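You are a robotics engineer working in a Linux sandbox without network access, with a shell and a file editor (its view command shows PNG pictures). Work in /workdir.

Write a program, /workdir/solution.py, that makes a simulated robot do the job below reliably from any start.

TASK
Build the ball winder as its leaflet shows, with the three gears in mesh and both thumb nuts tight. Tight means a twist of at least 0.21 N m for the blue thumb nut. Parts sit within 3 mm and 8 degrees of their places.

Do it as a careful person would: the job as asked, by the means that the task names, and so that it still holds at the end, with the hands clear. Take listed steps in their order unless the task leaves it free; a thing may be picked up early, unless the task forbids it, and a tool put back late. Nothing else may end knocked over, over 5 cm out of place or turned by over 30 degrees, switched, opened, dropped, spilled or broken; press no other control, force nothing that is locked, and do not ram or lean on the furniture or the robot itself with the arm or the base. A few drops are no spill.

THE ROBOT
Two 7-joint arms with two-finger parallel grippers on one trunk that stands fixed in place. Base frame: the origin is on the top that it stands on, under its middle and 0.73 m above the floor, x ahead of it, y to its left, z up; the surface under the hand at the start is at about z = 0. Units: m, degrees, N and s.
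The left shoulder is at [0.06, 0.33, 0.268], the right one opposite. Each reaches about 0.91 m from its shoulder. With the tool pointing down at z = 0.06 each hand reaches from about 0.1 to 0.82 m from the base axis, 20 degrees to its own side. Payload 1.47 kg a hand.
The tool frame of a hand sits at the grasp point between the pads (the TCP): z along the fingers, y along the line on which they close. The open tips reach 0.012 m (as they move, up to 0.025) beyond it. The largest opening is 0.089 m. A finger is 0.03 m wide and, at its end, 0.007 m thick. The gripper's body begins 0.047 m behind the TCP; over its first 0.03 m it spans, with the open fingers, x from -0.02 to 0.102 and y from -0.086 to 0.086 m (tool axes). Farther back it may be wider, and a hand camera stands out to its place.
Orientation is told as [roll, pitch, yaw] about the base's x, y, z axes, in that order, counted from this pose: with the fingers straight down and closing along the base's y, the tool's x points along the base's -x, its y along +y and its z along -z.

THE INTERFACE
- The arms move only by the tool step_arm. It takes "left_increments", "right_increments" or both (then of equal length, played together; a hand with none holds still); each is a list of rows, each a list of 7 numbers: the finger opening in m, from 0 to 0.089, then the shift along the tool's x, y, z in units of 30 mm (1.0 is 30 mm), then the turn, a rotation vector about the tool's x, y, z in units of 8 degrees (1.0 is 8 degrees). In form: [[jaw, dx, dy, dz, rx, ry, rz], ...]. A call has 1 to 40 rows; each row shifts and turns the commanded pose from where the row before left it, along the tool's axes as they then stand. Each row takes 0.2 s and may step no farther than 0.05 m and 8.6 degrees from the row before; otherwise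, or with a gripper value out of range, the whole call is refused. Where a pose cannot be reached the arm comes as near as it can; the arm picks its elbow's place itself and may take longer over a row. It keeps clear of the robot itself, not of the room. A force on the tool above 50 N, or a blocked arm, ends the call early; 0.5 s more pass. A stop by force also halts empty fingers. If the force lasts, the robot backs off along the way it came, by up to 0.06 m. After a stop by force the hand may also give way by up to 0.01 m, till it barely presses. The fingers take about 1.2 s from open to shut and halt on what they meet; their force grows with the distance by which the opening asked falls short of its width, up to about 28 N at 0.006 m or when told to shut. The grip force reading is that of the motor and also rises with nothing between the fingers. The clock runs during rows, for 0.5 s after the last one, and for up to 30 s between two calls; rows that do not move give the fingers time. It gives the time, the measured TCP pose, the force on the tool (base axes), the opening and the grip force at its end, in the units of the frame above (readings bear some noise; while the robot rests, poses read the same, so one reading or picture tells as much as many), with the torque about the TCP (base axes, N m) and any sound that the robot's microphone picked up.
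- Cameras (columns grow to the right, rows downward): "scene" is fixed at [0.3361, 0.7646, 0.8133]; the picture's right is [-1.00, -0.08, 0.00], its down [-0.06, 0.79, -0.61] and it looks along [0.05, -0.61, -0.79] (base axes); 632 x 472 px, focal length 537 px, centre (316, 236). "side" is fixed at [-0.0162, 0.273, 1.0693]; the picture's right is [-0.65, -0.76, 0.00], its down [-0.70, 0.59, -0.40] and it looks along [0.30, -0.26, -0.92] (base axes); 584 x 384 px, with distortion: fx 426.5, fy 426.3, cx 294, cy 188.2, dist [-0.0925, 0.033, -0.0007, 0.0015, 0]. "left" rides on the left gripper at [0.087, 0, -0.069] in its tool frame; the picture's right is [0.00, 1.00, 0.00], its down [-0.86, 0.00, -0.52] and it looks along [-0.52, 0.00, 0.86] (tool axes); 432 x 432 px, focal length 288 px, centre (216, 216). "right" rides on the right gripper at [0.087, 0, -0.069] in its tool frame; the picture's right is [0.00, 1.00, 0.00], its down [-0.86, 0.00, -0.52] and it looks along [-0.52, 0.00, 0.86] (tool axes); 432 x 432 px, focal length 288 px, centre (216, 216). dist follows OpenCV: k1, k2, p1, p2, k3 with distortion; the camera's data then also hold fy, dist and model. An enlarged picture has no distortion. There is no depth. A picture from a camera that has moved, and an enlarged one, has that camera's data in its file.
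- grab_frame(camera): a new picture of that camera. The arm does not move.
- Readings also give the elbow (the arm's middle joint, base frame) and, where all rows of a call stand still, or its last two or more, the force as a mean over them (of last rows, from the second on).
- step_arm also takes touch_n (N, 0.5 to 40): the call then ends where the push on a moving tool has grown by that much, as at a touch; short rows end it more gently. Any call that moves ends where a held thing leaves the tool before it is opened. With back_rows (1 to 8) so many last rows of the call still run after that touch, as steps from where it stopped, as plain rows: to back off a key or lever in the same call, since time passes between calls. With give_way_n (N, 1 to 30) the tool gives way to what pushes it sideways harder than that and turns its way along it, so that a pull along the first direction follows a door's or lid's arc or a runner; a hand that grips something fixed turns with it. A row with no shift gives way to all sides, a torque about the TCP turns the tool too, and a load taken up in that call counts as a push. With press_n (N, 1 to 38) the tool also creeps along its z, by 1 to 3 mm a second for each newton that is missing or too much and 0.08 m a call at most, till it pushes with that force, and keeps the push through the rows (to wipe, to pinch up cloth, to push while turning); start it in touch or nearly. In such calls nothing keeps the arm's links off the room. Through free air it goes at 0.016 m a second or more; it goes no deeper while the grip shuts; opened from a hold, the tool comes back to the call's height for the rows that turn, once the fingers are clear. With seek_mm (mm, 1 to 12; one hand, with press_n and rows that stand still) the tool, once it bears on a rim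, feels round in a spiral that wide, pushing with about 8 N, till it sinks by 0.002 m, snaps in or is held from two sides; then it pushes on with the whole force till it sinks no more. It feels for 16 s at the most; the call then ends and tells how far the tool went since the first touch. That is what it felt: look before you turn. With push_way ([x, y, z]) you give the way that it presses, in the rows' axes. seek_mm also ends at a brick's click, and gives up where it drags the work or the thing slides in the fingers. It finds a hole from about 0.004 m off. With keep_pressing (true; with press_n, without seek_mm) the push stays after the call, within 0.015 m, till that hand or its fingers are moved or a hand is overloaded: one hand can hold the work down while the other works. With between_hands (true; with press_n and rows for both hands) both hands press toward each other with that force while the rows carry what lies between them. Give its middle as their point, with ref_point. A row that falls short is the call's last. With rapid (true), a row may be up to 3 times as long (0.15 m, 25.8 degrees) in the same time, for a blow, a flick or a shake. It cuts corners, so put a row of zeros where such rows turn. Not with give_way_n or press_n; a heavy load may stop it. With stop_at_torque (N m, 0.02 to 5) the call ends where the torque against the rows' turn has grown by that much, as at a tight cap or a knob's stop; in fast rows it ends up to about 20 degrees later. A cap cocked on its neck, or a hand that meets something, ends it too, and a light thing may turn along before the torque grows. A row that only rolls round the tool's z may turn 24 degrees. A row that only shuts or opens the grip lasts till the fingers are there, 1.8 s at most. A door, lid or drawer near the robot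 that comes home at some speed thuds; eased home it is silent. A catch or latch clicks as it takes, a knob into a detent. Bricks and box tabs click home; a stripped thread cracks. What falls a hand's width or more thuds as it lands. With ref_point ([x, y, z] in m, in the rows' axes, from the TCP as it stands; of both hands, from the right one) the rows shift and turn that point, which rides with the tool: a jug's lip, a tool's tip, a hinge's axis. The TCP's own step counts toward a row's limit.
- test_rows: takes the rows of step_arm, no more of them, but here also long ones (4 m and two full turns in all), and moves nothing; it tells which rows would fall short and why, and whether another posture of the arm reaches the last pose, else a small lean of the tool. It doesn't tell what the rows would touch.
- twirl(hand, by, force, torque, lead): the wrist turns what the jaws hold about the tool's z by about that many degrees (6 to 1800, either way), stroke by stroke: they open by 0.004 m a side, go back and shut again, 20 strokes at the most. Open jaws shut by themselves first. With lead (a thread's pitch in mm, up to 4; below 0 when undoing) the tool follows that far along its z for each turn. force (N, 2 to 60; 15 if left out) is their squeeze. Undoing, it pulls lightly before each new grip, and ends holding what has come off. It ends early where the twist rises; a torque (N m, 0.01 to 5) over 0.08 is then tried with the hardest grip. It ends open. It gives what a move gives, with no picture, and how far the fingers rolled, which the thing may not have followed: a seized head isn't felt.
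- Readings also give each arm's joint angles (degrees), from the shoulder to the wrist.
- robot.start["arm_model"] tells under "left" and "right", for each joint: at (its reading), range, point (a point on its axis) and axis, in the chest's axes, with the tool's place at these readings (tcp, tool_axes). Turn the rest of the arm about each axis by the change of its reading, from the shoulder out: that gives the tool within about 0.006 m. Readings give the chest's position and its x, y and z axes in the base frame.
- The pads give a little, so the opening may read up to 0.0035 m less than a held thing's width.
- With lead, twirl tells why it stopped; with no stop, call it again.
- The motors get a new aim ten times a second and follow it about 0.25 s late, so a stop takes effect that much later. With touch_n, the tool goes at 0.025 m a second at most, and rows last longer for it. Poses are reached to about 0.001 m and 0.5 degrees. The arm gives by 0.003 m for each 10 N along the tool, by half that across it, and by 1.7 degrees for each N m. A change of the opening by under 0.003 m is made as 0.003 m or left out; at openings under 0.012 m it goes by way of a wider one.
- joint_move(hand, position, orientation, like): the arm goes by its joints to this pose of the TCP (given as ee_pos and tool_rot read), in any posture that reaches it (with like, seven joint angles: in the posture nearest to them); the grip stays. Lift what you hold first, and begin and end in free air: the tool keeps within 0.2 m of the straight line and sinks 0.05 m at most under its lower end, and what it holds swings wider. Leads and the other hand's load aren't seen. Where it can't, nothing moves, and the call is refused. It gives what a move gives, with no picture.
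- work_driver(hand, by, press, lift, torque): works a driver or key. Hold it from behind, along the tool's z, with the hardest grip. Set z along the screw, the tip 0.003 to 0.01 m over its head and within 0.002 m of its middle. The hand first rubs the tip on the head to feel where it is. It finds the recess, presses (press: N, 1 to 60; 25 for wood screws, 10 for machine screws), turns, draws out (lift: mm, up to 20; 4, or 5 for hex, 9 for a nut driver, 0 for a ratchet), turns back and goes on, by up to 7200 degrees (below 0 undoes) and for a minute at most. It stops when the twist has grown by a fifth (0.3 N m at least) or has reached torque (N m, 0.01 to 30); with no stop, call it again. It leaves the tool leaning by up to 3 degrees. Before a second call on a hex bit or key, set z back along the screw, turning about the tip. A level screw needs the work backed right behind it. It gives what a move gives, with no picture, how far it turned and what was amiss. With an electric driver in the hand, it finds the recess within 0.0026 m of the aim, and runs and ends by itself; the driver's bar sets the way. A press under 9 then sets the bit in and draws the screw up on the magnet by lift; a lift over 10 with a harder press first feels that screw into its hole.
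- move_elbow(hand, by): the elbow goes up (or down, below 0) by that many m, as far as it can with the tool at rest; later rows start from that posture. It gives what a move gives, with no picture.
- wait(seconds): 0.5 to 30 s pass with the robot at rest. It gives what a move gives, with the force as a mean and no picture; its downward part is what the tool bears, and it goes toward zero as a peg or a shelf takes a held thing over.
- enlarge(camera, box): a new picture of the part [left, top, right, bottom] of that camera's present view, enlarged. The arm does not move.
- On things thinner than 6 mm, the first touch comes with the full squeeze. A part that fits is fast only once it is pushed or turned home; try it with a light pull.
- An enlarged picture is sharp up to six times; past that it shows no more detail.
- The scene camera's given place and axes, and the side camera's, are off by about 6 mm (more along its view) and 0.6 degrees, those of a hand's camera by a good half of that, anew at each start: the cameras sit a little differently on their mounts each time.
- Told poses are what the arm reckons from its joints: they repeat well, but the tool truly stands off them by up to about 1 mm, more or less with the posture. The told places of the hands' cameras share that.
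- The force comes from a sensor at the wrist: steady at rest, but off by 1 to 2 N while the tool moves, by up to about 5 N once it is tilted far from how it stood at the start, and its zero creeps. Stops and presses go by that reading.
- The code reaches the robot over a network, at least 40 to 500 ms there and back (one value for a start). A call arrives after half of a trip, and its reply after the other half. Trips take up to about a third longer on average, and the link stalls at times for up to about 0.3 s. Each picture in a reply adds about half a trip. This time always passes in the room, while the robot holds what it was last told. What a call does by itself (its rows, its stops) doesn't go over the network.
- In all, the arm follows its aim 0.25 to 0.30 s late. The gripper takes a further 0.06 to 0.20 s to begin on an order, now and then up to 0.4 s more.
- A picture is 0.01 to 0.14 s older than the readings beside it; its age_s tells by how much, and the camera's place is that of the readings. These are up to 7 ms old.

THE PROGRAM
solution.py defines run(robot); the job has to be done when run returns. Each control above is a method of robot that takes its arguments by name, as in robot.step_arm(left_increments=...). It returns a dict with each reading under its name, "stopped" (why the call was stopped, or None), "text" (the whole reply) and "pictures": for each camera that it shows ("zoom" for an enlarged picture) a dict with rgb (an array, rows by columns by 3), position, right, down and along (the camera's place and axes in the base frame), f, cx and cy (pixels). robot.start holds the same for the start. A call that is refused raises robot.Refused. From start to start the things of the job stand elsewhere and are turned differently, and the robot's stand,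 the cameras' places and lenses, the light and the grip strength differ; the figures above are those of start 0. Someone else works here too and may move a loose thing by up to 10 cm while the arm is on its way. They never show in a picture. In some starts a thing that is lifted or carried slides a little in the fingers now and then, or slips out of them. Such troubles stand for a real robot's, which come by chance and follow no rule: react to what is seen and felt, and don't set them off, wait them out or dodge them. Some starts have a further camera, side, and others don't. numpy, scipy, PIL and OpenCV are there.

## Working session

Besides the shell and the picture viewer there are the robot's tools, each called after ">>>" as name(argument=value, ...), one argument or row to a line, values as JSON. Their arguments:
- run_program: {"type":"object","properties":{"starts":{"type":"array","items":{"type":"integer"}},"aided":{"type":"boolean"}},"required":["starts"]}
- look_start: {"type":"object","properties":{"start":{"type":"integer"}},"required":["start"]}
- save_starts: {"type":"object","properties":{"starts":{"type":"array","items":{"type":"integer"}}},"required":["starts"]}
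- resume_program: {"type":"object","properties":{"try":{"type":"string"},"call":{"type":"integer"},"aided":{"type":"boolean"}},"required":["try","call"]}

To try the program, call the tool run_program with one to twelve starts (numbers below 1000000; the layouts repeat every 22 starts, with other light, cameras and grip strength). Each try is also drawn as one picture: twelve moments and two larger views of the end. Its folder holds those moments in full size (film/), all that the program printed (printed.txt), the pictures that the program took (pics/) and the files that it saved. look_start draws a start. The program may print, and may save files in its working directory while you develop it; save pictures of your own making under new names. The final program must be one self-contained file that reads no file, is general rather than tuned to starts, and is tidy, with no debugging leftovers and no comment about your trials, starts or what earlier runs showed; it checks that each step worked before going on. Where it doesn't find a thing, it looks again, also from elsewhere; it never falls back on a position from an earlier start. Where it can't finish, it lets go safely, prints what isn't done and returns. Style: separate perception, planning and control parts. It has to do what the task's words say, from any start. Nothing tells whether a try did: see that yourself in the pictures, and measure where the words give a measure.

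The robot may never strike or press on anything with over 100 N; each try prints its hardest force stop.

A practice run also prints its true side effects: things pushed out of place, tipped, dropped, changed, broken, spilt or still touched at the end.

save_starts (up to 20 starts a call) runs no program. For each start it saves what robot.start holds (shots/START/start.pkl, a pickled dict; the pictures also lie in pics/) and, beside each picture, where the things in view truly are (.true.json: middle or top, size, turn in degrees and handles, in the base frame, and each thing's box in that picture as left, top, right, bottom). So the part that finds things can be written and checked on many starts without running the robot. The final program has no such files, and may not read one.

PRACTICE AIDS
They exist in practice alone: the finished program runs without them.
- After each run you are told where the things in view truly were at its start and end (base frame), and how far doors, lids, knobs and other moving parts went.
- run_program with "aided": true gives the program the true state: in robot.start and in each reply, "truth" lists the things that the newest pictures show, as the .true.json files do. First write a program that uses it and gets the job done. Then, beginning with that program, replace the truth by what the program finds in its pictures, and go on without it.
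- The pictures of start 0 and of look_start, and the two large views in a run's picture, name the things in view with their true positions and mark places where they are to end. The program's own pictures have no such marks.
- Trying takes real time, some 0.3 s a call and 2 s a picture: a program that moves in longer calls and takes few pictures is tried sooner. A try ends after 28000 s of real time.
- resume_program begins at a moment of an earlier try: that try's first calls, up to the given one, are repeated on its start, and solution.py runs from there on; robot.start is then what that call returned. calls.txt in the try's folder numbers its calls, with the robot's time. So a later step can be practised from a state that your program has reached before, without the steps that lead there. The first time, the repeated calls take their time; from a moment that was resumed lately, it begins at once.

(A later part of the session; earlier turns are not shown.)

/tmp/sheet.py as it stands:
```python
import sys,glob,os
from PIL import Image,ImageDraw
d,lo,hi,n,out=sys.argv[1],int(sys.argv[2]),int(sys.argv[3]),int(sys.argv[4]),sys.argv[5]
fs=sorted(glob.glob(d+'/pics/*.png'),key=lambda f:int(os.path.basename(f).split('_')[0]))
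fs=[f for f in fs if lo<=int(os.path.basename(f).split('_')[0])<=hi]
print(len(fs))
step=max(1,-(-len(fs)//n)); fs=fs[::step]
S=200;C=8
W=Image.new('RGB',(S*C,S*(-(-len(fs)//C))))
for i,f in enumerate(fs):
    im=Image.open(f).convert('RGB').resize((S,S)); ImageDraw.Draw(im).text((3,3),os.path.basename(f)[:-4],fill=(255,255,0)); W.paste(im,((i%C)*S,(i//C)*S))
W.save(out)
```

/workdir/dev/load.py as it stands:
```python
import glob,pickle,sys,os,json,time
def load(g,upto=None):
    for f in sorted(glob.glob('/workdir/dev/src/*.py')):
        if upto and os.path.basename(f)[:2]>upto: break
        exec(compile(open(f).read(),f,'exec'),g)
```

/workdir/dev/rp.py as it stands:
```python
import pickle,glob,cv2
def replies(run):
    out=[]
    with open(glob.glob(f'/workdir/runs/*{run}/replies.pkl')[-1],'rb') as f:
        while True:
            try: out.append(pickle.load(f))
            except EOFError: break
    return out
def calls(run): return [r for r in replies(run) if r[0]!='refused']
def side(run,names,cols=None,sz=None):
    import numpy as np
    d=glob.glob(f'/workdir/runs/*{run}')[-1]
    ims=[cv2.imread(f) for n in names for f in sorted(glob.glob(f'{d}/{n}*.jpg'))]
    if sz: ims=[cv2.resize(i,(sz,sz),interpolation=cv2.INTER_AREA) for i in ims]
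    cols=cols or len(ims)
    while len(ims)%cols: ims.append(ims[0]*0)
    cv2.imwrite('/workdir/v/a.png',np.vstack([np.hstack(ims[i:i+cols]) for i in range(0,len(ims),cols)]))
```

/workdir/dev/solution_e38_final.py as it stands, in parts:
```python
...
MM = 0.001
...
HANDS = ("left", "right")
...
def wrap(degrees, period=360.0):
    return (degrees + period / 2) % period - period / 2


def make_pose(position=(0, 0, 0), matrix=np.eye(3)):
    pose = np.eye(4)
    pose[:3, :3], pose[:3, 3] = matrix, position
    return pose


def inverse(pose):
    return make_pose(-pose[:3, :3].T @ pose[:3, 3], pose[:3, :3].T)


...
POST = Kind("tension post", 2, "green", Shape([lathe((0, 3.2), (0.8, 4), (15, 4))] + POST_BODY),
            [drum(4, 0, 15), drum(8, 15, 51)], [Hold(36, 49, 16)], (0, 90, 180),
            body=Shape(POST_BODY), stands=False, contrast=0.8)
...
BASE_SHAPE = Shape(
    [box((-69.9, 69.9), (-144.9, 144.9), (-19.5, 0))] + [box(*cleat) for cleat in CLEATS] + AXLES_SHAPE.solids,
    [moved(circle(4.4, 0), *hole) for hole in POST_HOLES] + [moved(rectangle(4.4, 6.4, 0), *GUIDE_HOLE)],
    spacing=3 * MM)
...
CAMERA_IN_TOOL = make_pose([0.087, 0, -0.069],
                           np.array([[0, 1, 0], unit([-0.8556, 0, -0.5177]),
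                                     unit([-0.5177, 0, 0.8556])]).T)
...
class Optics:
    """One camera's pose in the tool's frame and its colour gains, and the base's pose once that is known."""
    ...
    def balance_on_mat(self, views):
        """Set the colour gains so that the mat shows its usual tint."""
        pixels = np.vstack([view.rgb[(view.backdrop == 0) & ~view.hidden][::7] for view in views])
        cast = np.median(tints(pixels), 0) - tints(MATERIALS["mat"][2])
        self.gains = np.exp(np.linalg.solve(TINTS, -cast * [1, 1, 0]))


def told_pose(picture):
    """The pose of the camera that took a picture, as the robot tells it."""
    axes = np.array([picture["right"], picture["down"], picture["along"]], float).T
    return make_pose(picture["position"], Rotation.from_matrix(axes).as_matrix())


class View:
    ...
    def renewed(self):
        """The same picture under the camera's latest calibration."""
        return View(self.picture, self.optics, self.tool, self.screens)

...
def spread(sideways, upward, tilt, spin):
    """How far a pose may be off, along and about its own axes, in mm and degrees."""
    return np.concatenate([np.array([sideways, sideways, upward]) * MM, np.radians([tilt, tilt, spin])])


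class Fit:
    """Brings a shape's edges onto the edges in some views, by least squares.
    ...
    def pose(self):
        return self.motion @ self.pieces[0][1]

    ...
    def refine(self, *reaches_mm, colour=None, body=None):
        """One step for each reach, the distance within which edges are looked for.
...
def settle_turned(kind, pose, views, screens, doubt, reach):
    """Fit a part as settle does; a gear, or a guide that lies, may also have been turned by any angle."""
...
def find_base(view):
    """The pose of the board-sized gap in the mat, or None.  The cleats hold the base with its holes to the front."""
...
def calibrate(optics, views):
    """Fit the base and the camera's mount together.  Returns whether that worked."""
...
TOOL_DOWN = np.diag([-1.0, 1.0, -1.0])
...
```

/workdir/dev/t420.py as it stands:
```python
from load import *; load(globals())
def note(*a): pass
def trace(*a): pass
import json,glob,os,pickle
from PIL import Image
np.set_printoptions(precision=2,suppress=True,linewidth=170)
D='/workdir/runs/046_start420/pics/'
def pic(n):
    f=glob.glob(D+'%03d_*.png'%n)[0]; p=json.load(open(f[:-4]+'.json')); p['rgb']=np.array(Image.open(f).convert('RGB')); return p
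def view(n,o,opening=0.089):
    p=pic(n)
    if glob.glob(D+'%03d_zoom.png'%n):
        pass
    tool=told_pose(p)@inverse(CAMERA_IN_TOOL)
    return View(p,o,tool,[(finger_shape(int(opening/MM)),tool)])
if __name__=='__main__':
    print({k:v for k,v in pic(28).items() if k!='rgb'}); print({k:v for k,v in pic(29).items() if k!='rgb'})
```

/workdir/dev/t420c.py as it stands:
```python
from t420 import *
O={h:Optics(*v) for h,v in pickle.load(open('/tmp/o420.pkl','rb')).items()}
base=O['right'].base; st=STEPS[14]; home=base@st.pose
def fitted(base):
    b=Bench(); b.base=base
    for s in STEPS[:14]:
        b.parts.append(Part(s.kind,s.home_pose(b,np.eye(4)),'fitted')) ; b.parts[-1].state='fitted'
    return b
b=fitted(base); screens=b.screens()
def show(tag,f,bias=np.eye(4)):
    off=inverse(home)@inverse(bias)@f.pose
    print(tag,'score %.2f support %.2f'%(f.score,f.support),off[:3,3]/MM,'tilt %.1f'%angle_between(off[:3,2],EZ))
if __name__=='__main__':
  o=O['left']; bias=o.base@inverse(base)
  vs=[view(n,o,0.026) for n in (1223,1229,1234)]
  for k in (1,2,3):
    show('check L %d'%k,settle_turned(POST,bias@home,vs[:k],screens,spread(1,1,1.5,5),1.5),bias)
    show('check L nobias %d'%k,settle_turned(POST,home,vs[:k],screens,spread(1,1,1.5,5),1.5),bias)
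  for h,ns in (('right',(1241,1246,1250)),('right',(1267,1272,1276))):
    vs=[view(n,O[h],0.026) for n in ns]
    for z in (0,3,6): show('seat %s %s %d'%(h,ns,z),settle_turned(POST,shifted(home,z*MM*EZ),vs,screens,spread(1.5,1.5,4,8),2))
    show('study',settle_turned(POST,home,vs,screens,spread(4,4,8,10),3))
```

View /tmp/s2.png

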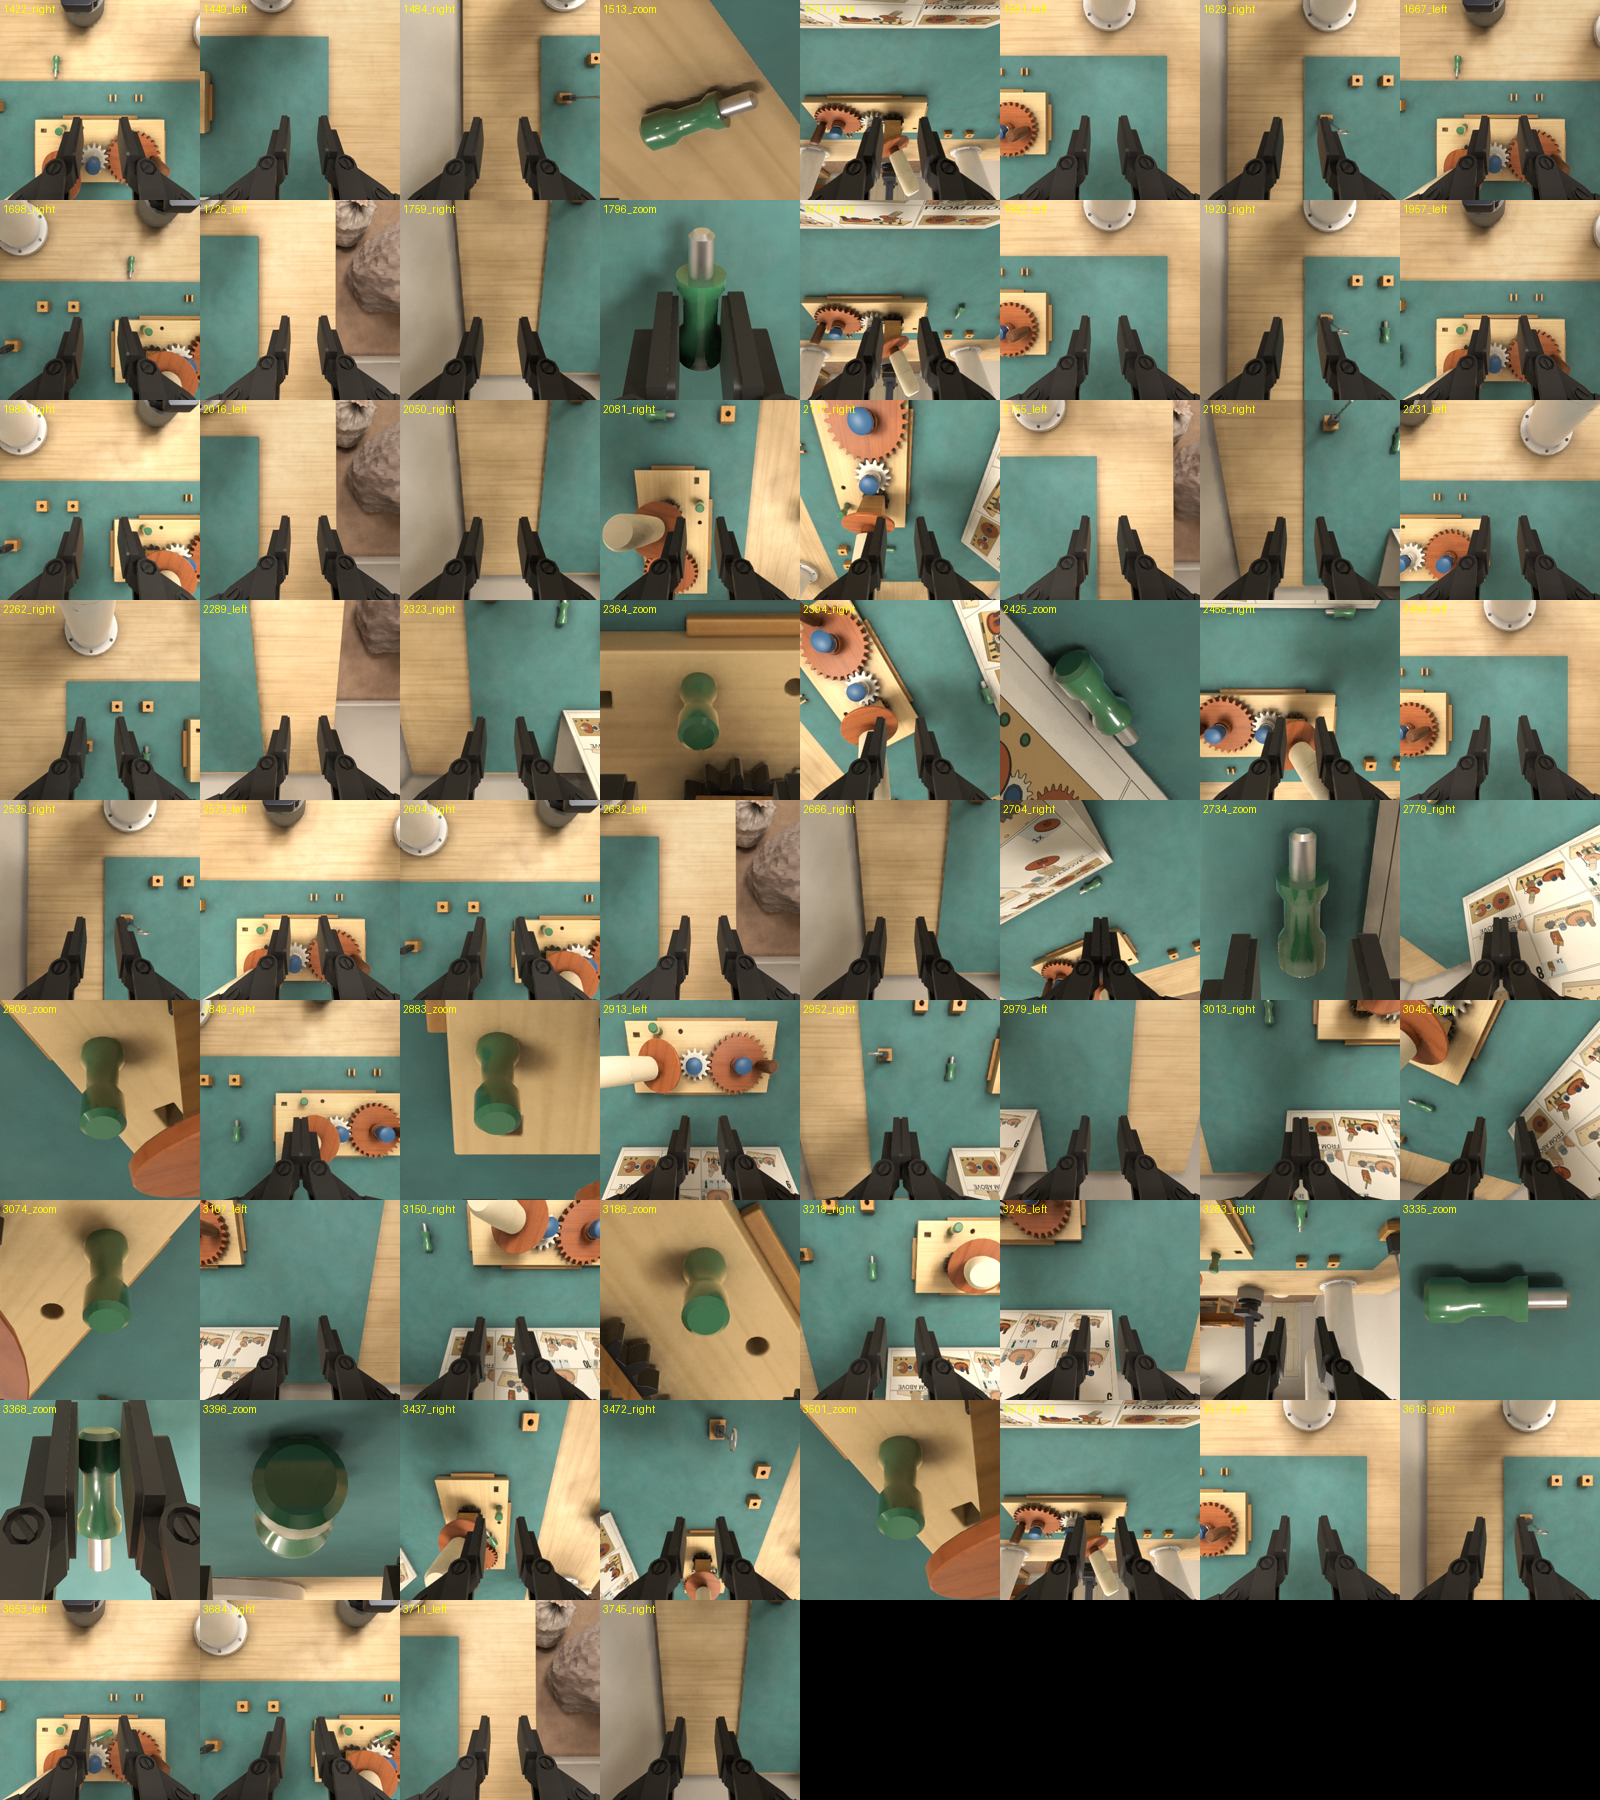

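```bash
cd /workdir/dev; grep -n "^def calibrate" -A32 ../solution.py; grep -n "MOUNT_SPREAD\|^WOBBLE" ../solution.py; grep -h " calibrated " ../runs/04[0-3]_*/notes.txt | cut -c1-170 | head -70
```

```text
1100:def calibrate(optics, views):
1101-    """Fit the base and the camera's mount together.  Returns whether that worked."""
1102-    random = np.random.default_rng(0)
1103-    for attempt in range(8):
1104-        fit = Fit(BASE_SHAPE, optics.base, views, spread(20, 3, 0.1, 5), calibrating=True)
1105-        fit.values[6:9] = random.normal(0, 2 * MM, 3) * (attempt > 0)
1106-        fit.refine(20, 16, 12, 10, 8, 6, 4, 3, colour="mat").refine(2, 2, 1.5, 1, 1, 0.7, 0.5, 0.5)
1107-        if fit.support > 0.65:
1108-            optics.mount, optics.base = optics.mount @ fit.mount_change, fit.pose
1109-            views = [view.renewed() for view in views]
1110-            optics.balance_on_mat(views)
1111-            return edge_support(AXLES_SHAPE, optics.base, views, []) > 0.3
1112-    return False
1113-
1114-
1115-@dataclass(eq=False)
1116-class Part:
1117-    kind: Kind
1118-    pose: np.ndarray
1119-    state: str = "loose"        # or "held", "fitted", "prop"
1120-    views: list = field(default_factory=list)   # close-ups of it as it lies now
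1121-    doubtful: bool = False      # whether it may have moved since it was measured
1122-    hemmed: bool = False        # whether there has once been no way to take it
1123-    stopovers: list = field(default_factory=list)   # where it has been laid down on the way to its seat
1124-
1125-    @property
1126-    def middle(self):
1127-        return apply(self.pose, self.kind.shape.middle)
1128-
1129-    @property
1130-    def tilt(self):
1131-        return angle_between(self.pose[:3, 2], EZ)
1132-
725:WOBBLE = 0.5 * MM           # how far the tool stands off its told pose, posture by posture
726:MOUNT_SPREAD = np.array([3 * MM, 3 * MM, 6 * MM, 0.006, 0.006, 0.006])
749:        mount = MOUNT_SPREAD if calibrating else np.zeros(6)
#43 calibrated left (344.56 -59.84 29.10) tilt 0.05@-94 yaw 0.0 (2.07 -0.25 -8.25) tilt 0.20@126 yaw -0.3
#95 calibrated right (345.06 -59.76 28.06) tilt 0.02@-137 yaw 0.0 (1.11 -2.25 -2.25) tilt 0.32@100 yaw 0.2
#32 calibrated left (345.06 -9.93 28.98) tilt 0.00@116 yaw -0.0 (0.69 3.55 1.85) tilt 0.17@32 yaw 0.1
#83 calibrated right (344.80 -9.93 28.98) tilt 0.07@137 yaw 0.1 (-1.19 1.10 7.41) tilt 0.13@-122 yaw 0.5
#41 calibrated left (345.65 -58.73 28.79) tilt 0.10@-161 yaw 0.0 (0.03 1.92 0.22) tilt 0.22@161 yaw -0.3
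#91 calibrated right (344.91 -59.90 28.57) tilt 0.03@-90 yaw -0.1 (0.24 -3.87 -1.77) tilt 0.27@-43 yaw 0.0
#37 calibrated left (344.76 90.16 29.28) tilt 0.03@-175 yaw -0.1 (3.44 1.96 -5.50) tilt 0.53@-153 yaw -0.0
#92 calibrated right (345.35 90.48 29.19) tilt 0.04@-118 yaw -0.0 (0.45 3.10 0.01) tilt 0.18@78 yaw -0.0
#34 calibrated left (294.99 -9.84 28.81) tilt 0.02@141 yaw -0.1 (-2.04 2.08 1.39) tilt 0.24@-101 yaw -0.1
#81 calibrated right (294.82 -10.14 28.75) tilt 0.03@86 yaw -0.1 (0.52 2.38 2.38) tilt 0.26@-27 yaw 0.1
#36 calibrated left (344.68 -10.55 29.06) tilt 0.04@64 yaw 0.1 (1.10 1.84 -0.24) tilt 0.24@4 yaw -0.1
#87 calibrated right (345.08 -10.58 28.31) tilt 0.01@8 yaw -0.1 (4.36 1.15 4.18) tilt 0.43@-39 yaw -0.0
#36 calibrated left (344.97 39.60 29.11) tilt 0.04@170 yaw 0.1 (2.18 1.92 6.40) tilt 0.21@-86 yaw -0.0
#85 calibrated right (344.85 39.96 27.97) tilt 0.09@83 yaw -0.1 (0.80 2.18 -3.11) tilt 0.37@-144 yaw 0.1
#37 calibrated left (345.24 40.07 28.76) tilt 0.03@-151 yaw 0.0 (0.31 -0.51 5.70) tilt 0.19@17 yaw -0.5
#91 calibrated right (345.13 39.94 29.36) tilt 0.02@-15 yaw -0.1 (0.97 0.73 -3.93) tilt 0.08@-138 yaw 0.1
#37 calibrated left (344.95 39.22 28.84) tilt 0.07@103 yaw -0.1 (2.45 -1.53 9.59) tilt 0.17@-50 yaw 0.0
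#86 calibrated right (345.03 39.88 28.76) tilt 0.01@26 yaw -0.1 (0.32 2.75 -5.28) tilt 0.09@-179 yaw 0.2
#37 calibrated left (345.10 40.03 28.78) tilt 0.05@-177 yaw -0.0 (0.28 1.54 6.04) tilt 0.29@-108 yaw -0.0
#86 calibrated right (344.99 39.82 28.52) tilt 0.04@-154 yaw -0.0 (2.09 2.02 -1.44) tilt 0.11@130 yaw -0.4
#33 calibrated left (295.35 89.33 29.19) tilt 0.11@73 yaw -0.1 (-0.98 -0.49 -3.93) tilt 0.48@-89 yaw 0.2
#84 calibrated right (294.58 90.94 28.21) tilt 0.07@-57 yaw -0.0 (-2.58 -2.95 -1.69) tilt 0.13@133 yaw 0.2
#29 calibrated left (294.44 40.73 28.78) tilt 0.06@31 yaw -0.1 (-3.23 -0.03 8.49) tilt 0.43@-47 yaw 0.1
#76 calibrated right (295.03 40.19 29.55) tilt 0.03@131 yaw 0.1 (0.42 0.15 0.50) tilt 0.57@-146 yaw 0.3
#36 calibrated left (344.73 39.89 28.89) tilt 0.06@72 yaw 0.2 (2.51 0.38 6.92) tilt 0.22@133 yaw 0.2
#85 calibrated right (345.16 39.48 29.05) tilt 0.01@16 yaw -0.2 (-0.93 3.67 -3.76) tilt 0.37@30 yaw 0.3
#42 calibrated left (345.29 -59.96 28.66) tilt 0.06@123 yaw 0.0 (-3.54 0.42 -3.64) tilt 0.26@148 yaw -0.0
#93 calibrated right (344.97 -59.68 28.51) tilt 0.05@169 yaw 0.1 (-0.31 0.09 -2.04) tilt 0.17@138 yaw 0.0
#38 calibrated left (345.84 -10.71 28.67) tilt 0.11@137 yaw -0.0 (0.82 0.96 4.25) tilt 0.38@-104 yaw -0.0
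#88 calibrated right (344.94 -10.02 28.84) tilt 0.03@-49 yaw -0.1 (1.32 2.48 -8.23) tilt 0.08@-126 yaw -0.0
#34 calibrated left (294.76 -10.05 29.04) tilt 0.04@95 yaw -0.2 (-1.93 2.14 1.21) tilt 0.26@-110 yaw -0.1
#81 calibrated right (295.14 -10.39 28.87) tilt 0.06@127 yaw -0.1 (0.34 2.57 2.39) tilt 0.30@-29 yaw 0.1
#36 calibrated left (345.59 -9.98 28.74) tilt 0.06@-176 yaw -0.1 (0.50 -2.16 -2.06) tilt 0.42@-95 yaw -0.1
#87 calibrated right (344.55 -8.50 29.67) tilt 0.06@179 yaw 0.3 (-1.66 3.36 4.29) tilt 0.32@65 yaw -0.1
#37 calibrated left (344.75 -10.07 28.59) tilt 0.02@-56 yaw 0.0 (2.17 0.52 -1.07) tilt 0.07@-15 yaw 0.1
#87 calibrated right (344.80 -9.85 29.09) tilt 0.01@-146 yaw -0.1 (1.11 1.59 -1.68) tilt 0.42@-36 yaw -0.1
#41 calibrated left (344.63 -59.80 29.00) tilt 0.03@13 yaw -0.1 (1.68 2.42 -1.94) tilt 0.47@-44 yaw -0.2
#93 calibrated right (345.15 -59.55 29.15) tilt 0.06@-138 yaw 0.1 (1.71 -0.76 2.05) tilt 0.18@-25 yaw 0.2
#34 calibrated left (295.03 91.38 29.94) tilt 0.09@-105 yaw 0.2 (-4.18 -0.18 -9.05) tilt 0.37@-96 yaw -0.1
#86 calibrated right (294.35 90.08 28.00) tilt 0.07@109 yaw 0.1 (-2.37 3.82 2.24) tilt 0.22@-169 yaw 0.1
#37 calibrated left (345.29 -10.71 28.78) tilt 0.08@120 yaw -0.2 (2.19 -1.49 -0.08) tilt 0.29@-112 yaw 0.3
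#88 calibrated right (345.13 -9.83 29.75) tilt 0.04@-129 yaw -0.1 (0.36 -0.13 1.24) tilt 0.31@30 yaw 0.0
#37 calibrated left (345.25 -9.98 28.98) tilt 0.04@-168 yaw -0.1 (-1.02 1.77 -0.49) tilt 0.27@-109 yaw 0.0
#87 calibrated right (344.77 -10.56 28.24) tilt 0.07@82 yaw 0.1 (-2.65 4.04 -4.00) tilt 0.13@83 yaw -0.2
#37 calibrated left (345.31 39.58 28.06) tilt 0.08@122 yaw -0.2 (1.33 -0.30 -0.44) tilt 0.62@-177 yaw 0.1
#86 calibrated right (345.97 39.38 28.25) tilt 0.04@148 yaw -0.1 (-3.05 -0.28 3.32) tilt 0.15@2 yaw -0.2
#36 calibrated left (344.39 -10.54 28.35) tilt 0.04@82 yaw -0.0 (2.57 2.54 3.24) tilt 0.08@-134 yaw -0.2
#87 calibrated right (345.09 -9.76 28.52) tilt 0.04@-88 yaw -0.0 (-2.32 1.03 -1.57) tilt 0.18@23 yaw -0.3
```

```bash
cd /workdir/dev; cat > t420d.py <<'EOF'
from t420 import *
import time
for h,ns in (('left',[25,28,29,34,35,40,41,45,46]),('right',[85,89,90,95,96,101,102,105,106])):
    o=Optics(CAMERA_IN_TOOL.copy()); vs=[view(n,o) for n in ns]; o.base=find_base(vs[0]); print(h,o.base[:3,3]/MM)
    random=np.random.default_rng(0)
    for a in range(5):
        t=time.process_time()
        fit=Fit(BASE_SHAPE,o.base,vs,spread(20,3,0.1,5),calibrating=True)
        fit.values[6:9]=random.normal(0,2*MM,3)*(a>0)
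        fit.refine(20,16,12,10,8,6,4,3,colour='mat'); c=fit.pose[:3,3]/MM
        fit.refine(2,2,1.5,1,1,0.7,0.5,0.5)
        print(a,'coarse',c,'sup %.3f'%fit.support,fit.pose[:3,3]/MM,'mount',fit.values[6:9]/MM,'wob max',np.abs(fit.values[12:]).max()/MM,'t %.1f'%(time.process_time()-t))
        if a==0:
            for k in range(3):
                fit.refine(2,1.5,1,0.7,0.5); print('   more','sup %.3f'%fit.support,fit.pose[:3,3]/MM,fit.values[6:9]/MM)
EOF
python3 t420d.py; cd ../runs/046_start420;  python3 /tmp/sheet.py . 20 47 16 /tmp/s3.png
```

```text
left [343.87  43.34  29.2 ]
0 coarse [345.36  40.82  32.93] sup 0.824 [345.26  40.9   32.5 ] mount [-4.95  1.94 -2.97] wob max 1.1543462024011406 t 3.0
   more sup 0.823 [345.26  40.89  32.5 ] [-4.94  1.92 -2.97]
   more sup 0.823 [345.26  40.89  32.49] [-4.95  1.91 -2.97]
   more sup 0.823 [345.26  40.89  32.49] [-4.95  1.91 -2.97]
1 coarse [345.36  40.82  32.93] sup 0.824 [345.26  40.9   32.5 ] mount [-4.94  1.94 -2.97] wob max 1.154179489407596 t 2.3
2 coarse [345.35  40.82  32.93] sup 0.824 [345.26  40.9   32.5 ] mount [-4.94  1.94 -2.97] wob max 1.1575902672324012 t 2.2
3 coarse [345.35  40.82  32.93] sup 0.824 [345.26  40.9   32.5 ] mount [-4.94  1.94 -2.97] wob max 1.1543629249194343 t 2.4
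4 coarse [345.35  40.82  32.93] sup 0.824 [345.26  40.9   32.5 ] mount [-4.94  1.93 -2.97] wob max 1.1554986684908146 t 2.2
right [344.96  39.66  29.2 ]
0 coarse [344.86  39.89  28.83] sup 0.837 [344.78  40.05  28.41] mount [-0.35 -0.25  2.86] wob max 0.8324820610889757 t 2.8
   more sup 0.836 [344.78  40.04  28.42] [-0.35 -0.24  2.85]
   more sup 0.837 [344.78  40.04  28.42] [-0.36 -0.24  2.85]
   more sup 0.836 [344.78  40.04  28.42] [-0.35 -0.24  2.85]
1 coarse [344.86  39.89  28.83] sup 0.837 [344.78  40.05  28.42] mount [-0.35 -0.25  2.86] wob max 0.834313023948582 t 2.1
2 coarse [344.86  39.89  28.83] sup 0.837 [344.78  40.05  28.42] mount [-0.35 -0.25  2.86] wob max 0.8343441350309471 t 2.2
3 coarse [344.86  39.89  28.83] sup 0.837 [344.78  40.05  28.41] mount [-0.35 -0.26  2.87] wob max 0.8327479725114071 t 2.1
4 coarse [344.86  39.89  28.83] sup 0.837 [344.78  40.05  28.41] mount [-0.35 -0.25  2.86] wob max 0.8296543993656701 t 2.2
9
```

View /tmp/s3.png

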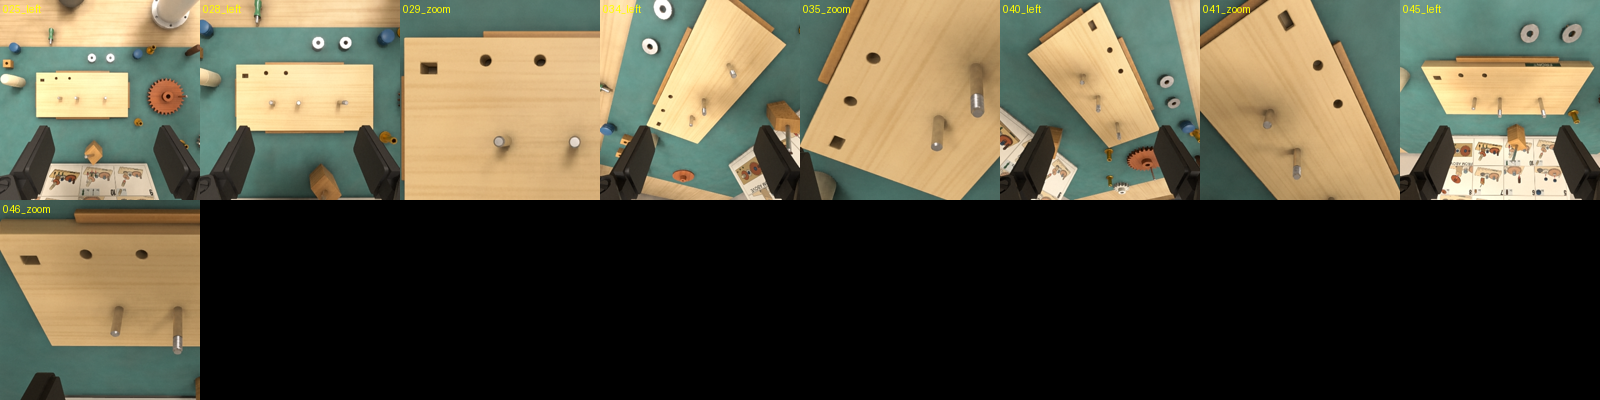

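```bash
cd /workdir/dev; cat > t420e.py <<'EOF'
import t420,sys
from t420 import *
import t420c
def cal(h,ns,dz):
    o=Optics(CAMERA_IN_TOOL.copy()); vs=[view(n,o) for n in ns]; o.base=find_base(vs[0])
    fit=Fit(BASE_SHAPE,o.base,vs,spread(20,dz,0.1,5),calibrating=True)
    fit.refine(20,16,12,10,8,6,4,3,colour='mat').refine(2,2,1.5,1,1,0.7,0.5,0.5)
    o.mount,o.base=o.mount@fit.mount_change,fit.pose; o.balance_on_mat([v.renewed() for v in vs])
    print(h,'dz',dz,'sup %.3f'%fit.support,fit.pose[:3,3]/MM,'mount',fit.values[6:9]/MM,np.degrees(fit.values[9:12]),'wob',(fit.values[12:]/MM).reshape(-1,3)[[0,1,3,5,7]].round(1).tolist())
    return o
for dz in (3,1,0.5,0.2):
    o=cal('left',[25,28,29,34,35,40,41,45,46],dz); bias=o.base@inverse(t420c.base)
    vs=[view(n,o,0.026) for n in (1223,1229,1234)]
    for k in (1,2,3): t420c.show('    check L %d'%k,settle_turned(POST,bias@t420c.home,vs[:k],t420c.screens,spread(1,1,1.5,5),1.5),bias)
EOF
python3 t420e.py; for n in 1196 1213 1223 1229 1234; do cat ../runs/046_start420/pics/${n}_*.json; echo; done
```

```text
left dz 3 sup 0.824 [345.26  40.9   32.5 ] mount [-4.95  1.94 -2.97] [ 0.13  0.21 -0.39] wob [[-0.1, -0.6, 0.2], [0.1, -1.2, -0.0], [0.1, 0.4, -0.3], [-0.4, 0.3, 0.3], [0.3, 0.5, 0.4]]
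    check L 1 score 0.42 support 0.34 [ 1.34 -1.35  0.94] tilt 4.1
    check L 2 score 0.40 support 0.38 [-1.41  0.03  0.87] tilt 0.2
    check L 3 score 0.38 support 0.32 [ 0.64  0.73 -0.46] tilt 0.2
left dz 1 sup 0.822 [345.2   40.9   31.81] mount [-4.98  1.53 -2.42] [ 0.12  0.21 -0.42] wob [[-0.3, -0.6, 0.2], [-0.2, -1.1, 0.1], [0.2, 0.4, -0.3], [-0.4, 0.3, 0.3], [0.5, 0.5, 0.5]]
    check L 1 score 0.38 support 0.27 [ 1.14 -1.    0.4 ] tilt 2.7
    check L 2 score 0.23 support 0.15 [ 1.41 -0.96  0.3 ] tilt 2.9
    check L 3 score 0.39 support 0.33 [ 0.49  0.62 -0.17] tilt 0.4
left dz 0.5 sup 0.819 [345.1   40.9   30.73] mount [-5.05  0.89 -1.57] [ 0.09  0.23 -0.46] wob [[-0.5, -0.6, 0.2], [-0.6, -1.1, 0.2], [0.3, 0.4, -0.2], [-0.3, 0.4, 0.3], [0.9, 0.5, 0.7]]
    check L 1 score 0.72 support 0.86 [ 0.42  1.45 -1.78] tilt 0.7
    check L 2 score 0.35 support 0.37 [ 0.51  1.52 -1.65] tilt 0.7
    check L 3 score 0.48 support 0.49 [ 0.68  0.96 -0.56] tilt 0.2
left dz 0.2 sup 0.816 [344.99  40.91  29.59] mount [-5.12  0.21 -0.67] [ 0.07  0.24 -0.51] wob [[-0.8, -0.5, 0.3], [-1.0, -1.1, 0.4], [0.4, 0.3, -0.2], [-0.1, 0.4, 0.4], [1.2, 0.5, 0.8]]
    check L 1 score 0.72 support 0.86 [ 0.58  0.77 -1.35] tilt 0.8
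    check L 2 score 0.36 support 0.37 [ 0.64  0.93 -1.01] tilt 0.7
    check L 3 score 0.47 support 0.48 [ 0.8   0.8  -0.13] tilt 0.1
{"position": [0.2884, -0.2991, 0.2962], "right": [-0.8653, -0.5013, -0.0013], "down": [-0.4382, 0.7575, -0.4838], "along": [0.2435, -0.4181, -0.8752], "f": 287.9, "cx": 216.0, "cy": 216.0, "age_s": 0.031}
{"position": [0.2842, -0.0125, 0.2165], "right": [-0.9636, -0.2675, -0.0015], "down": [-0.2324, 0.8398, -0.4907], "along": [0.1325, -0.4724, -0.8713], "f": 287.9, "cx": 216.0, "cy": 216.0, "age_s": 0.018}
{"position": [0.2769, 0.0062, 0.2965], "right": [-0.9631, -0.2679, -0.0273], "down": [-0.2207, 0.8437, -0.4894], "along": [0.1541, -0.4653, -0.8717], "f": 1727.2, "cx": 162.0, "cy": -324.0, "age_s": 0.026}
{"position": [0.3977, -0.2249, 0.231], "right": [-0.8659, -0.5002, -0.0029], "down": [-0.3366, 0.5785, 0.743], "along": [-0.37, 0.6444, -0.6692], "f": 1727.2, "cx": 198.0, "cy": 228.0, "age_s": 0.033}
{"position": [0.1092, -0.1479, 0.2304], "right": [-0.5024, 0.8646, -0.0011], "down": [0.5789, 0.3372, 0.7423], "along": [0.6423, 0.3724, -0.67], "f": 1727.2, "cx": 198.0, "cy": 222.0, "age_s": 0.019}
```

```bash
cd /workdir/dev; cat > t_cal.py <<'EOF'
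import os; os.environ['OMP_NUM_THREADS']=os.environ['OPENBLAS_NUM_THREADS']='1'
import t420,sys
from t420 import *
runs=sorted(glob.glob('/workdir/runs/04[456]_*'))[int(sys.argv[1])::2]
for r in runs:
    t420.D=r+'/pics/'
    fs=sorted((os.path.basename(f)[:-4].split('_') for f in glob.glob(t420.D+'*.png')),key=lambda a:int(a[0]))
    fs=[(int(a),b) for a,b in fs if int(a)>0]
    for h in HANDS:
        i=[k for k,(n,b) in enumerate(fs) if b==h][0]; ns=[fs[i][0]]
        while fs[i+2][1]=='zoom' and len(ns)<9: ns+=[fs[i+1][0],fs[i+2][0]]; i+=2
        out=[]
        o=Optics(CAMERA_IN_TOOL.copy()); vs=[view(n,o) for n in ns]; o.base=find_base(vs[0])
        if o.base is None: print(r[-3:],h,'no base'); continue
        for dz in (3,0.3):
            fit=Fit(BASE_SHAPE,o.base,vs,spread(20,dz,0.1,5),calibrating=True)
            fit.refine(20,16,12,10,8,6,4,3,colour='mat').refine(2,2,1.5,1,1,0.7,0.5,0.5)
            p=fit.pose[:3,3]/MM; e=np.array([wrap(p[0]-345,50),wrap(p[1]-40,50),p[2]-29.2])
            out+=[fit.support,*e,fit.values[8]/MM]
        print(r[-3:],h,len(ns),' '.join('%6.2f'%v for v in out),flush=True)
EOF
(python3 t_cal.py 0 > /tmp/c0.txt & python3 t_cal.py 1 > /tmp/c1.txt; wait); cat /tmp/c0.txt /tmp/c1.txt | sort; cat /tmp/c0.txt /tmp/c1.txt | python3 -c "
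import sys,numpy as np
a=np.array([[float(v) for v in l.split()[3:]] for l in sys.stdin if 'no' not in l]);print(a.mean(0).round(2));print(a.std(0).round(2))"
```

```text
400 left 9   0.86  -0.10  -0.43   0.64   4.44   0.86  -0.15  -0.43   0.15   4.83
400 right 9   0.85  -0.50   0.07   0.21   2.64   0.85  -0.51   0.07   0.05   2.77
401 left 7   0.86  -0.80   0.46   0.25   1.73   0.86  -0.83   0.46   0.04   1.91
401 right 7   0.87  -0.42   0.59  -0.91   5.38   0.87  -0.33   0.59  -0.14   4.73
402 left 9   0.85   0.41   0.01   0.04   0.76   0.85   0.41   0.01   0.01   0.79
402 right 9   0.86   0.54   0.45  -0.23   1.08   0.86   0.55   0.45  -0.06   0.94
403 left 9   0.86   0.68  -0.21  -0.01   2.57   0.86   0.68  -0.21  -0.00   2.56
403 right 9   0.82   0.93  -0.11  -0.35  -6.14   0.82   0.95  -0.11  -0.08  -6.35
404 left 9   0.87   0.79  -0.52  -0.13   1.61   0.87   0.80  -0.52  -0.03   1.54
404 right 9   0.81   0.49  -0.84  -0.03  -4.94   0.81   0.49  -0.84  -0.01  -4.96
405 left 7   0.87  -0.74   0.85  -0.20  -2.13   0.87  -0.72   0.85  -0.03  -2.27
405 right 7   0.81  -0.59   1.53   0.18  -0.79   0.81  -0.60   1.54   0.03  -0.66
406 left 9   0.78  -0.73  -0.14   0.62  -8.40   0.78  -0.78  -0.14   0.14  -8.02
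406 right 9   0.84  -1.29   0.26  -0.38   0.46   0.84  -1.27   0.26  -0.09   0.23
407 left 9   0.85  -1.14  -0.28  -0.09   0.68   0.84  -1.14  -0.28  -0.02   0.63
407 right 9   0.86  -0.91   0.15  -0.20  -0.30   0.86  -0.90   0.15  -0.05  -0.41
408 left 7   0.85   0.18   0.32   0.03  -3.58   0.85   0.18   0.32   0.00  -3.56
408 right 7   0.87   0.68   0.93  -0.43  -0.28   0.87   0.72   0.93  -0.07  -0.59
409 left 9   0.84   0.59   0.41   0.31   2.04   0.84   0.57   0.41   0.07   2.23
409 right 9   0.81   0.44   0.27   0.34   2.48   0.81   0.42   0.27   0.08   2.69
410 left 9   0.86  -0.75   0.79  -0.40   1.02   0.86  -0.72   0.79  -0.09   0.78
410 right 9   0.85  -0.45  -0.15  -0.26  -3.76   0.85  -0.44  -0.15  -0.06  -3.91
411 left 9   0.85   0.42   0.40   0.38   0.45   0.85   0.39   0.40   0.09   0.67
411 right 9   0.87  -0.00  -1.17  -0.17   0.77   0.87   0.00  -1.17  -0.04   0.67
412 left 9   0.84  -0.20  -0.45   0.33   4.26   0.84  -0.22  -0.44   0.08   4.46
412 right 9   0.82  -0.04  -0.72  -0.69  -7.84   0.82   0.01  -0.72  -0.17  -8.26
413 left 9   0.86   0.01   0.39   0.40   3.45   0.86  -0.02   0.39   0.09   3.70
413 right 9   0.85   0.33   0.39  -0.10  -5.68   0.85   0.33   0.39  -0.02  -5.74
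414 left 9   0.84   0.20   0.78   0.01   3.26   0.84   0.20   0.78   0.00   3.27
414 right 9   0.87   0.10  -0.07  -0.17   5.12   0.87   0.11  -0.07  -0.04   5.02
415 left 9   0.82   0.44  -0.77   0.20  -8.59   0.82   0.43  -0.77   0.05  -8.47
415 right 9   0.87   0.46  -1.17  -0.32   2.76   0.87   0.48  -1.17  -0.08   2.57
416 left 9   0.84  -0.29  -0.69  -0.52  -1.65   0.84  -0.25  -0.69  -0.13  -1.96
416 right 9   0.84  -0.62   0.25  -0.84   0.14   0.84  -0.58   0.24  -0.21  -0.38
417 left 9   0.87  -0.27   0.52  -0.12   7.11   0.87  -0.26   0.52  -0.03   7.04
417 right 9   0.86   0.15   0.80  -0.08   1.90   0.86   0.16   0.80  -0.02   1.85
418 left 9   0.83  -0.36   0.66   0.26  -2.08   0.83  -0.38   0.66   0.06  -1.93
418 right 9   0.84  -0.10   0.77   0.43  -0.57   0.84  -0.12   0.77   0.10  -0.31
419 left 9   0.85  -0.95  -0.11   0.06  -3.39   0.85  -0.95  -0.11   0.01  -3.36
419 right 9   0.84  -0.72   0.39   0.94  -7.90   0.84  -0.78   0.40   0.23  -7.33
420 left 9   0.82   0.26   0.90   3.30  -2.97   0.82   0.02   0.91   0.77  -0.97
420 right 9   0.84  -0.22   0.05  -0.79   2.86   0.84  -0.18   0.04  -0.19   2.38
421 left 7   0.87   0.07   1.46   0.57  -5.47   0.87   0.01   1.46   0.09  -5.06
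421 right 7   0.89   0.33   0.05  -0.62   3.03   0.89   0.39   0.05  -0.10   2.59
[ 0.85 -0.08  0.16  0.03 -0.33  0.85 -0.09  0.16  0.01 -0.31]
[0.02 0.56 0.62 0.64 3.92 0.02 0.56 0.62 0.15 3.86]
```

```bash
cd /workdir/dev; cat > t_same.py <<'EOF'
import t420,sys
from t420 import *
import rp
for run in ('043_start335','043_start341'):
    calls=rp.calls(run); t420.D='/workdir/runs/'+run+'/pics/'
    def tool(q,h): return make_pose(q[h+'_ee_pos'],Rotation.from_euler('xyz',q[h+'_tool_rot'],degrees=True).as_matrix()@TOOL_DOWN)
    for h in HANDS:
        m0=inverse(tool(calls[0][2],h))@told_pose(calls[0][2]['pictures'][h]); d=[]
        for n,(c,a,r) in enumerate(calls[:400]):
            if 'left_ee_pos' in r: q=r
            if c=='grab_frame' and a['camera']==h: d.append((told_pose(r['pictures'][h])-tool(q,h)@m0)[:3,3]/MM)
        print(run,h,'mount0',m0[:3,3]/MM,'told-minus-tool mean',np.mean(d,0),'max',np.abs(d).max(0))
    fs=sorted((os.path.basename(f)[:-4].split('_') for f in glob.glob(t420.D+'*.png')),key=lambda a:int(a[0]))
    fs=[(int(a),b) for a,b in fs if int(a)>0]
    for h in HANDS:
        i=[k for k,(n,b) in enumerate(fs) if b==h][0]; ns=[fs[i][0]]
        while fs[i+2][1]=='zoom' and len(ns)<9: ns+=[fs[i+1][0],fs[i+2][0]]; i+=2
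        o=Optics(CAMERA_IN_TOOL.copy()); vs=[view(n,o) for n in ns]; o.base=find_base(vs[0]); calibrate(o,vs); print('  offline',h,o.base[:3,3]/MM)
    print(''.join(l[:70]+'\n' for l in open('/workdir/runs/'+run+'/notes.txt') if ' calibrated ' in l))
EOF
python3 t_same.py
```

```text
043_start335 left mount0 [ 87.08  -0.12 -70.15] told-minus-tool mean [-0.68 -0.08 -0.27] max [1.14 0.73 0.55]
043_start335 right mount0 [ 87.5   0.1 -69.3] told-minus-tool mean [-0.11  0.09 -0.07] max [1.26 0.89 0.54]
  offline left [294.17  90.87  30.39]
  offline right [293.66  90.11  28.54]
#34 calibrated left (295.03 91.38 29.94) tilt 0.09@-105 yaw 0.2 (-4.18
#86 calibrated right (294.35 90.08 28.00) tilt 0.07@109 yaw 0.1 (-2.37

043_start341 left mount0 [ 87.48  -0.7  -69.85] told-minus-tool mean [-0.45 -0.25  0.08] max [1.69 1.68 0.67]
043_start341 right mount0 [ 87.5   -0.24 -69.8 ] told-minus-tool mean [-0.34  0.01 -0.37] max [1.63 1.21 0.79]
  offline left [344.59  39.19  28.59]
  offline right [344.78  39.39  28.19]
#37 calibrated left (345.31 39.58 28.06) tilt 0.08@122 yaw -0.2 (1.33 
#86 calibrated right (345.97 39.38 28.25) tilt 0.04@148 yaw -0.1 (-3.0
```

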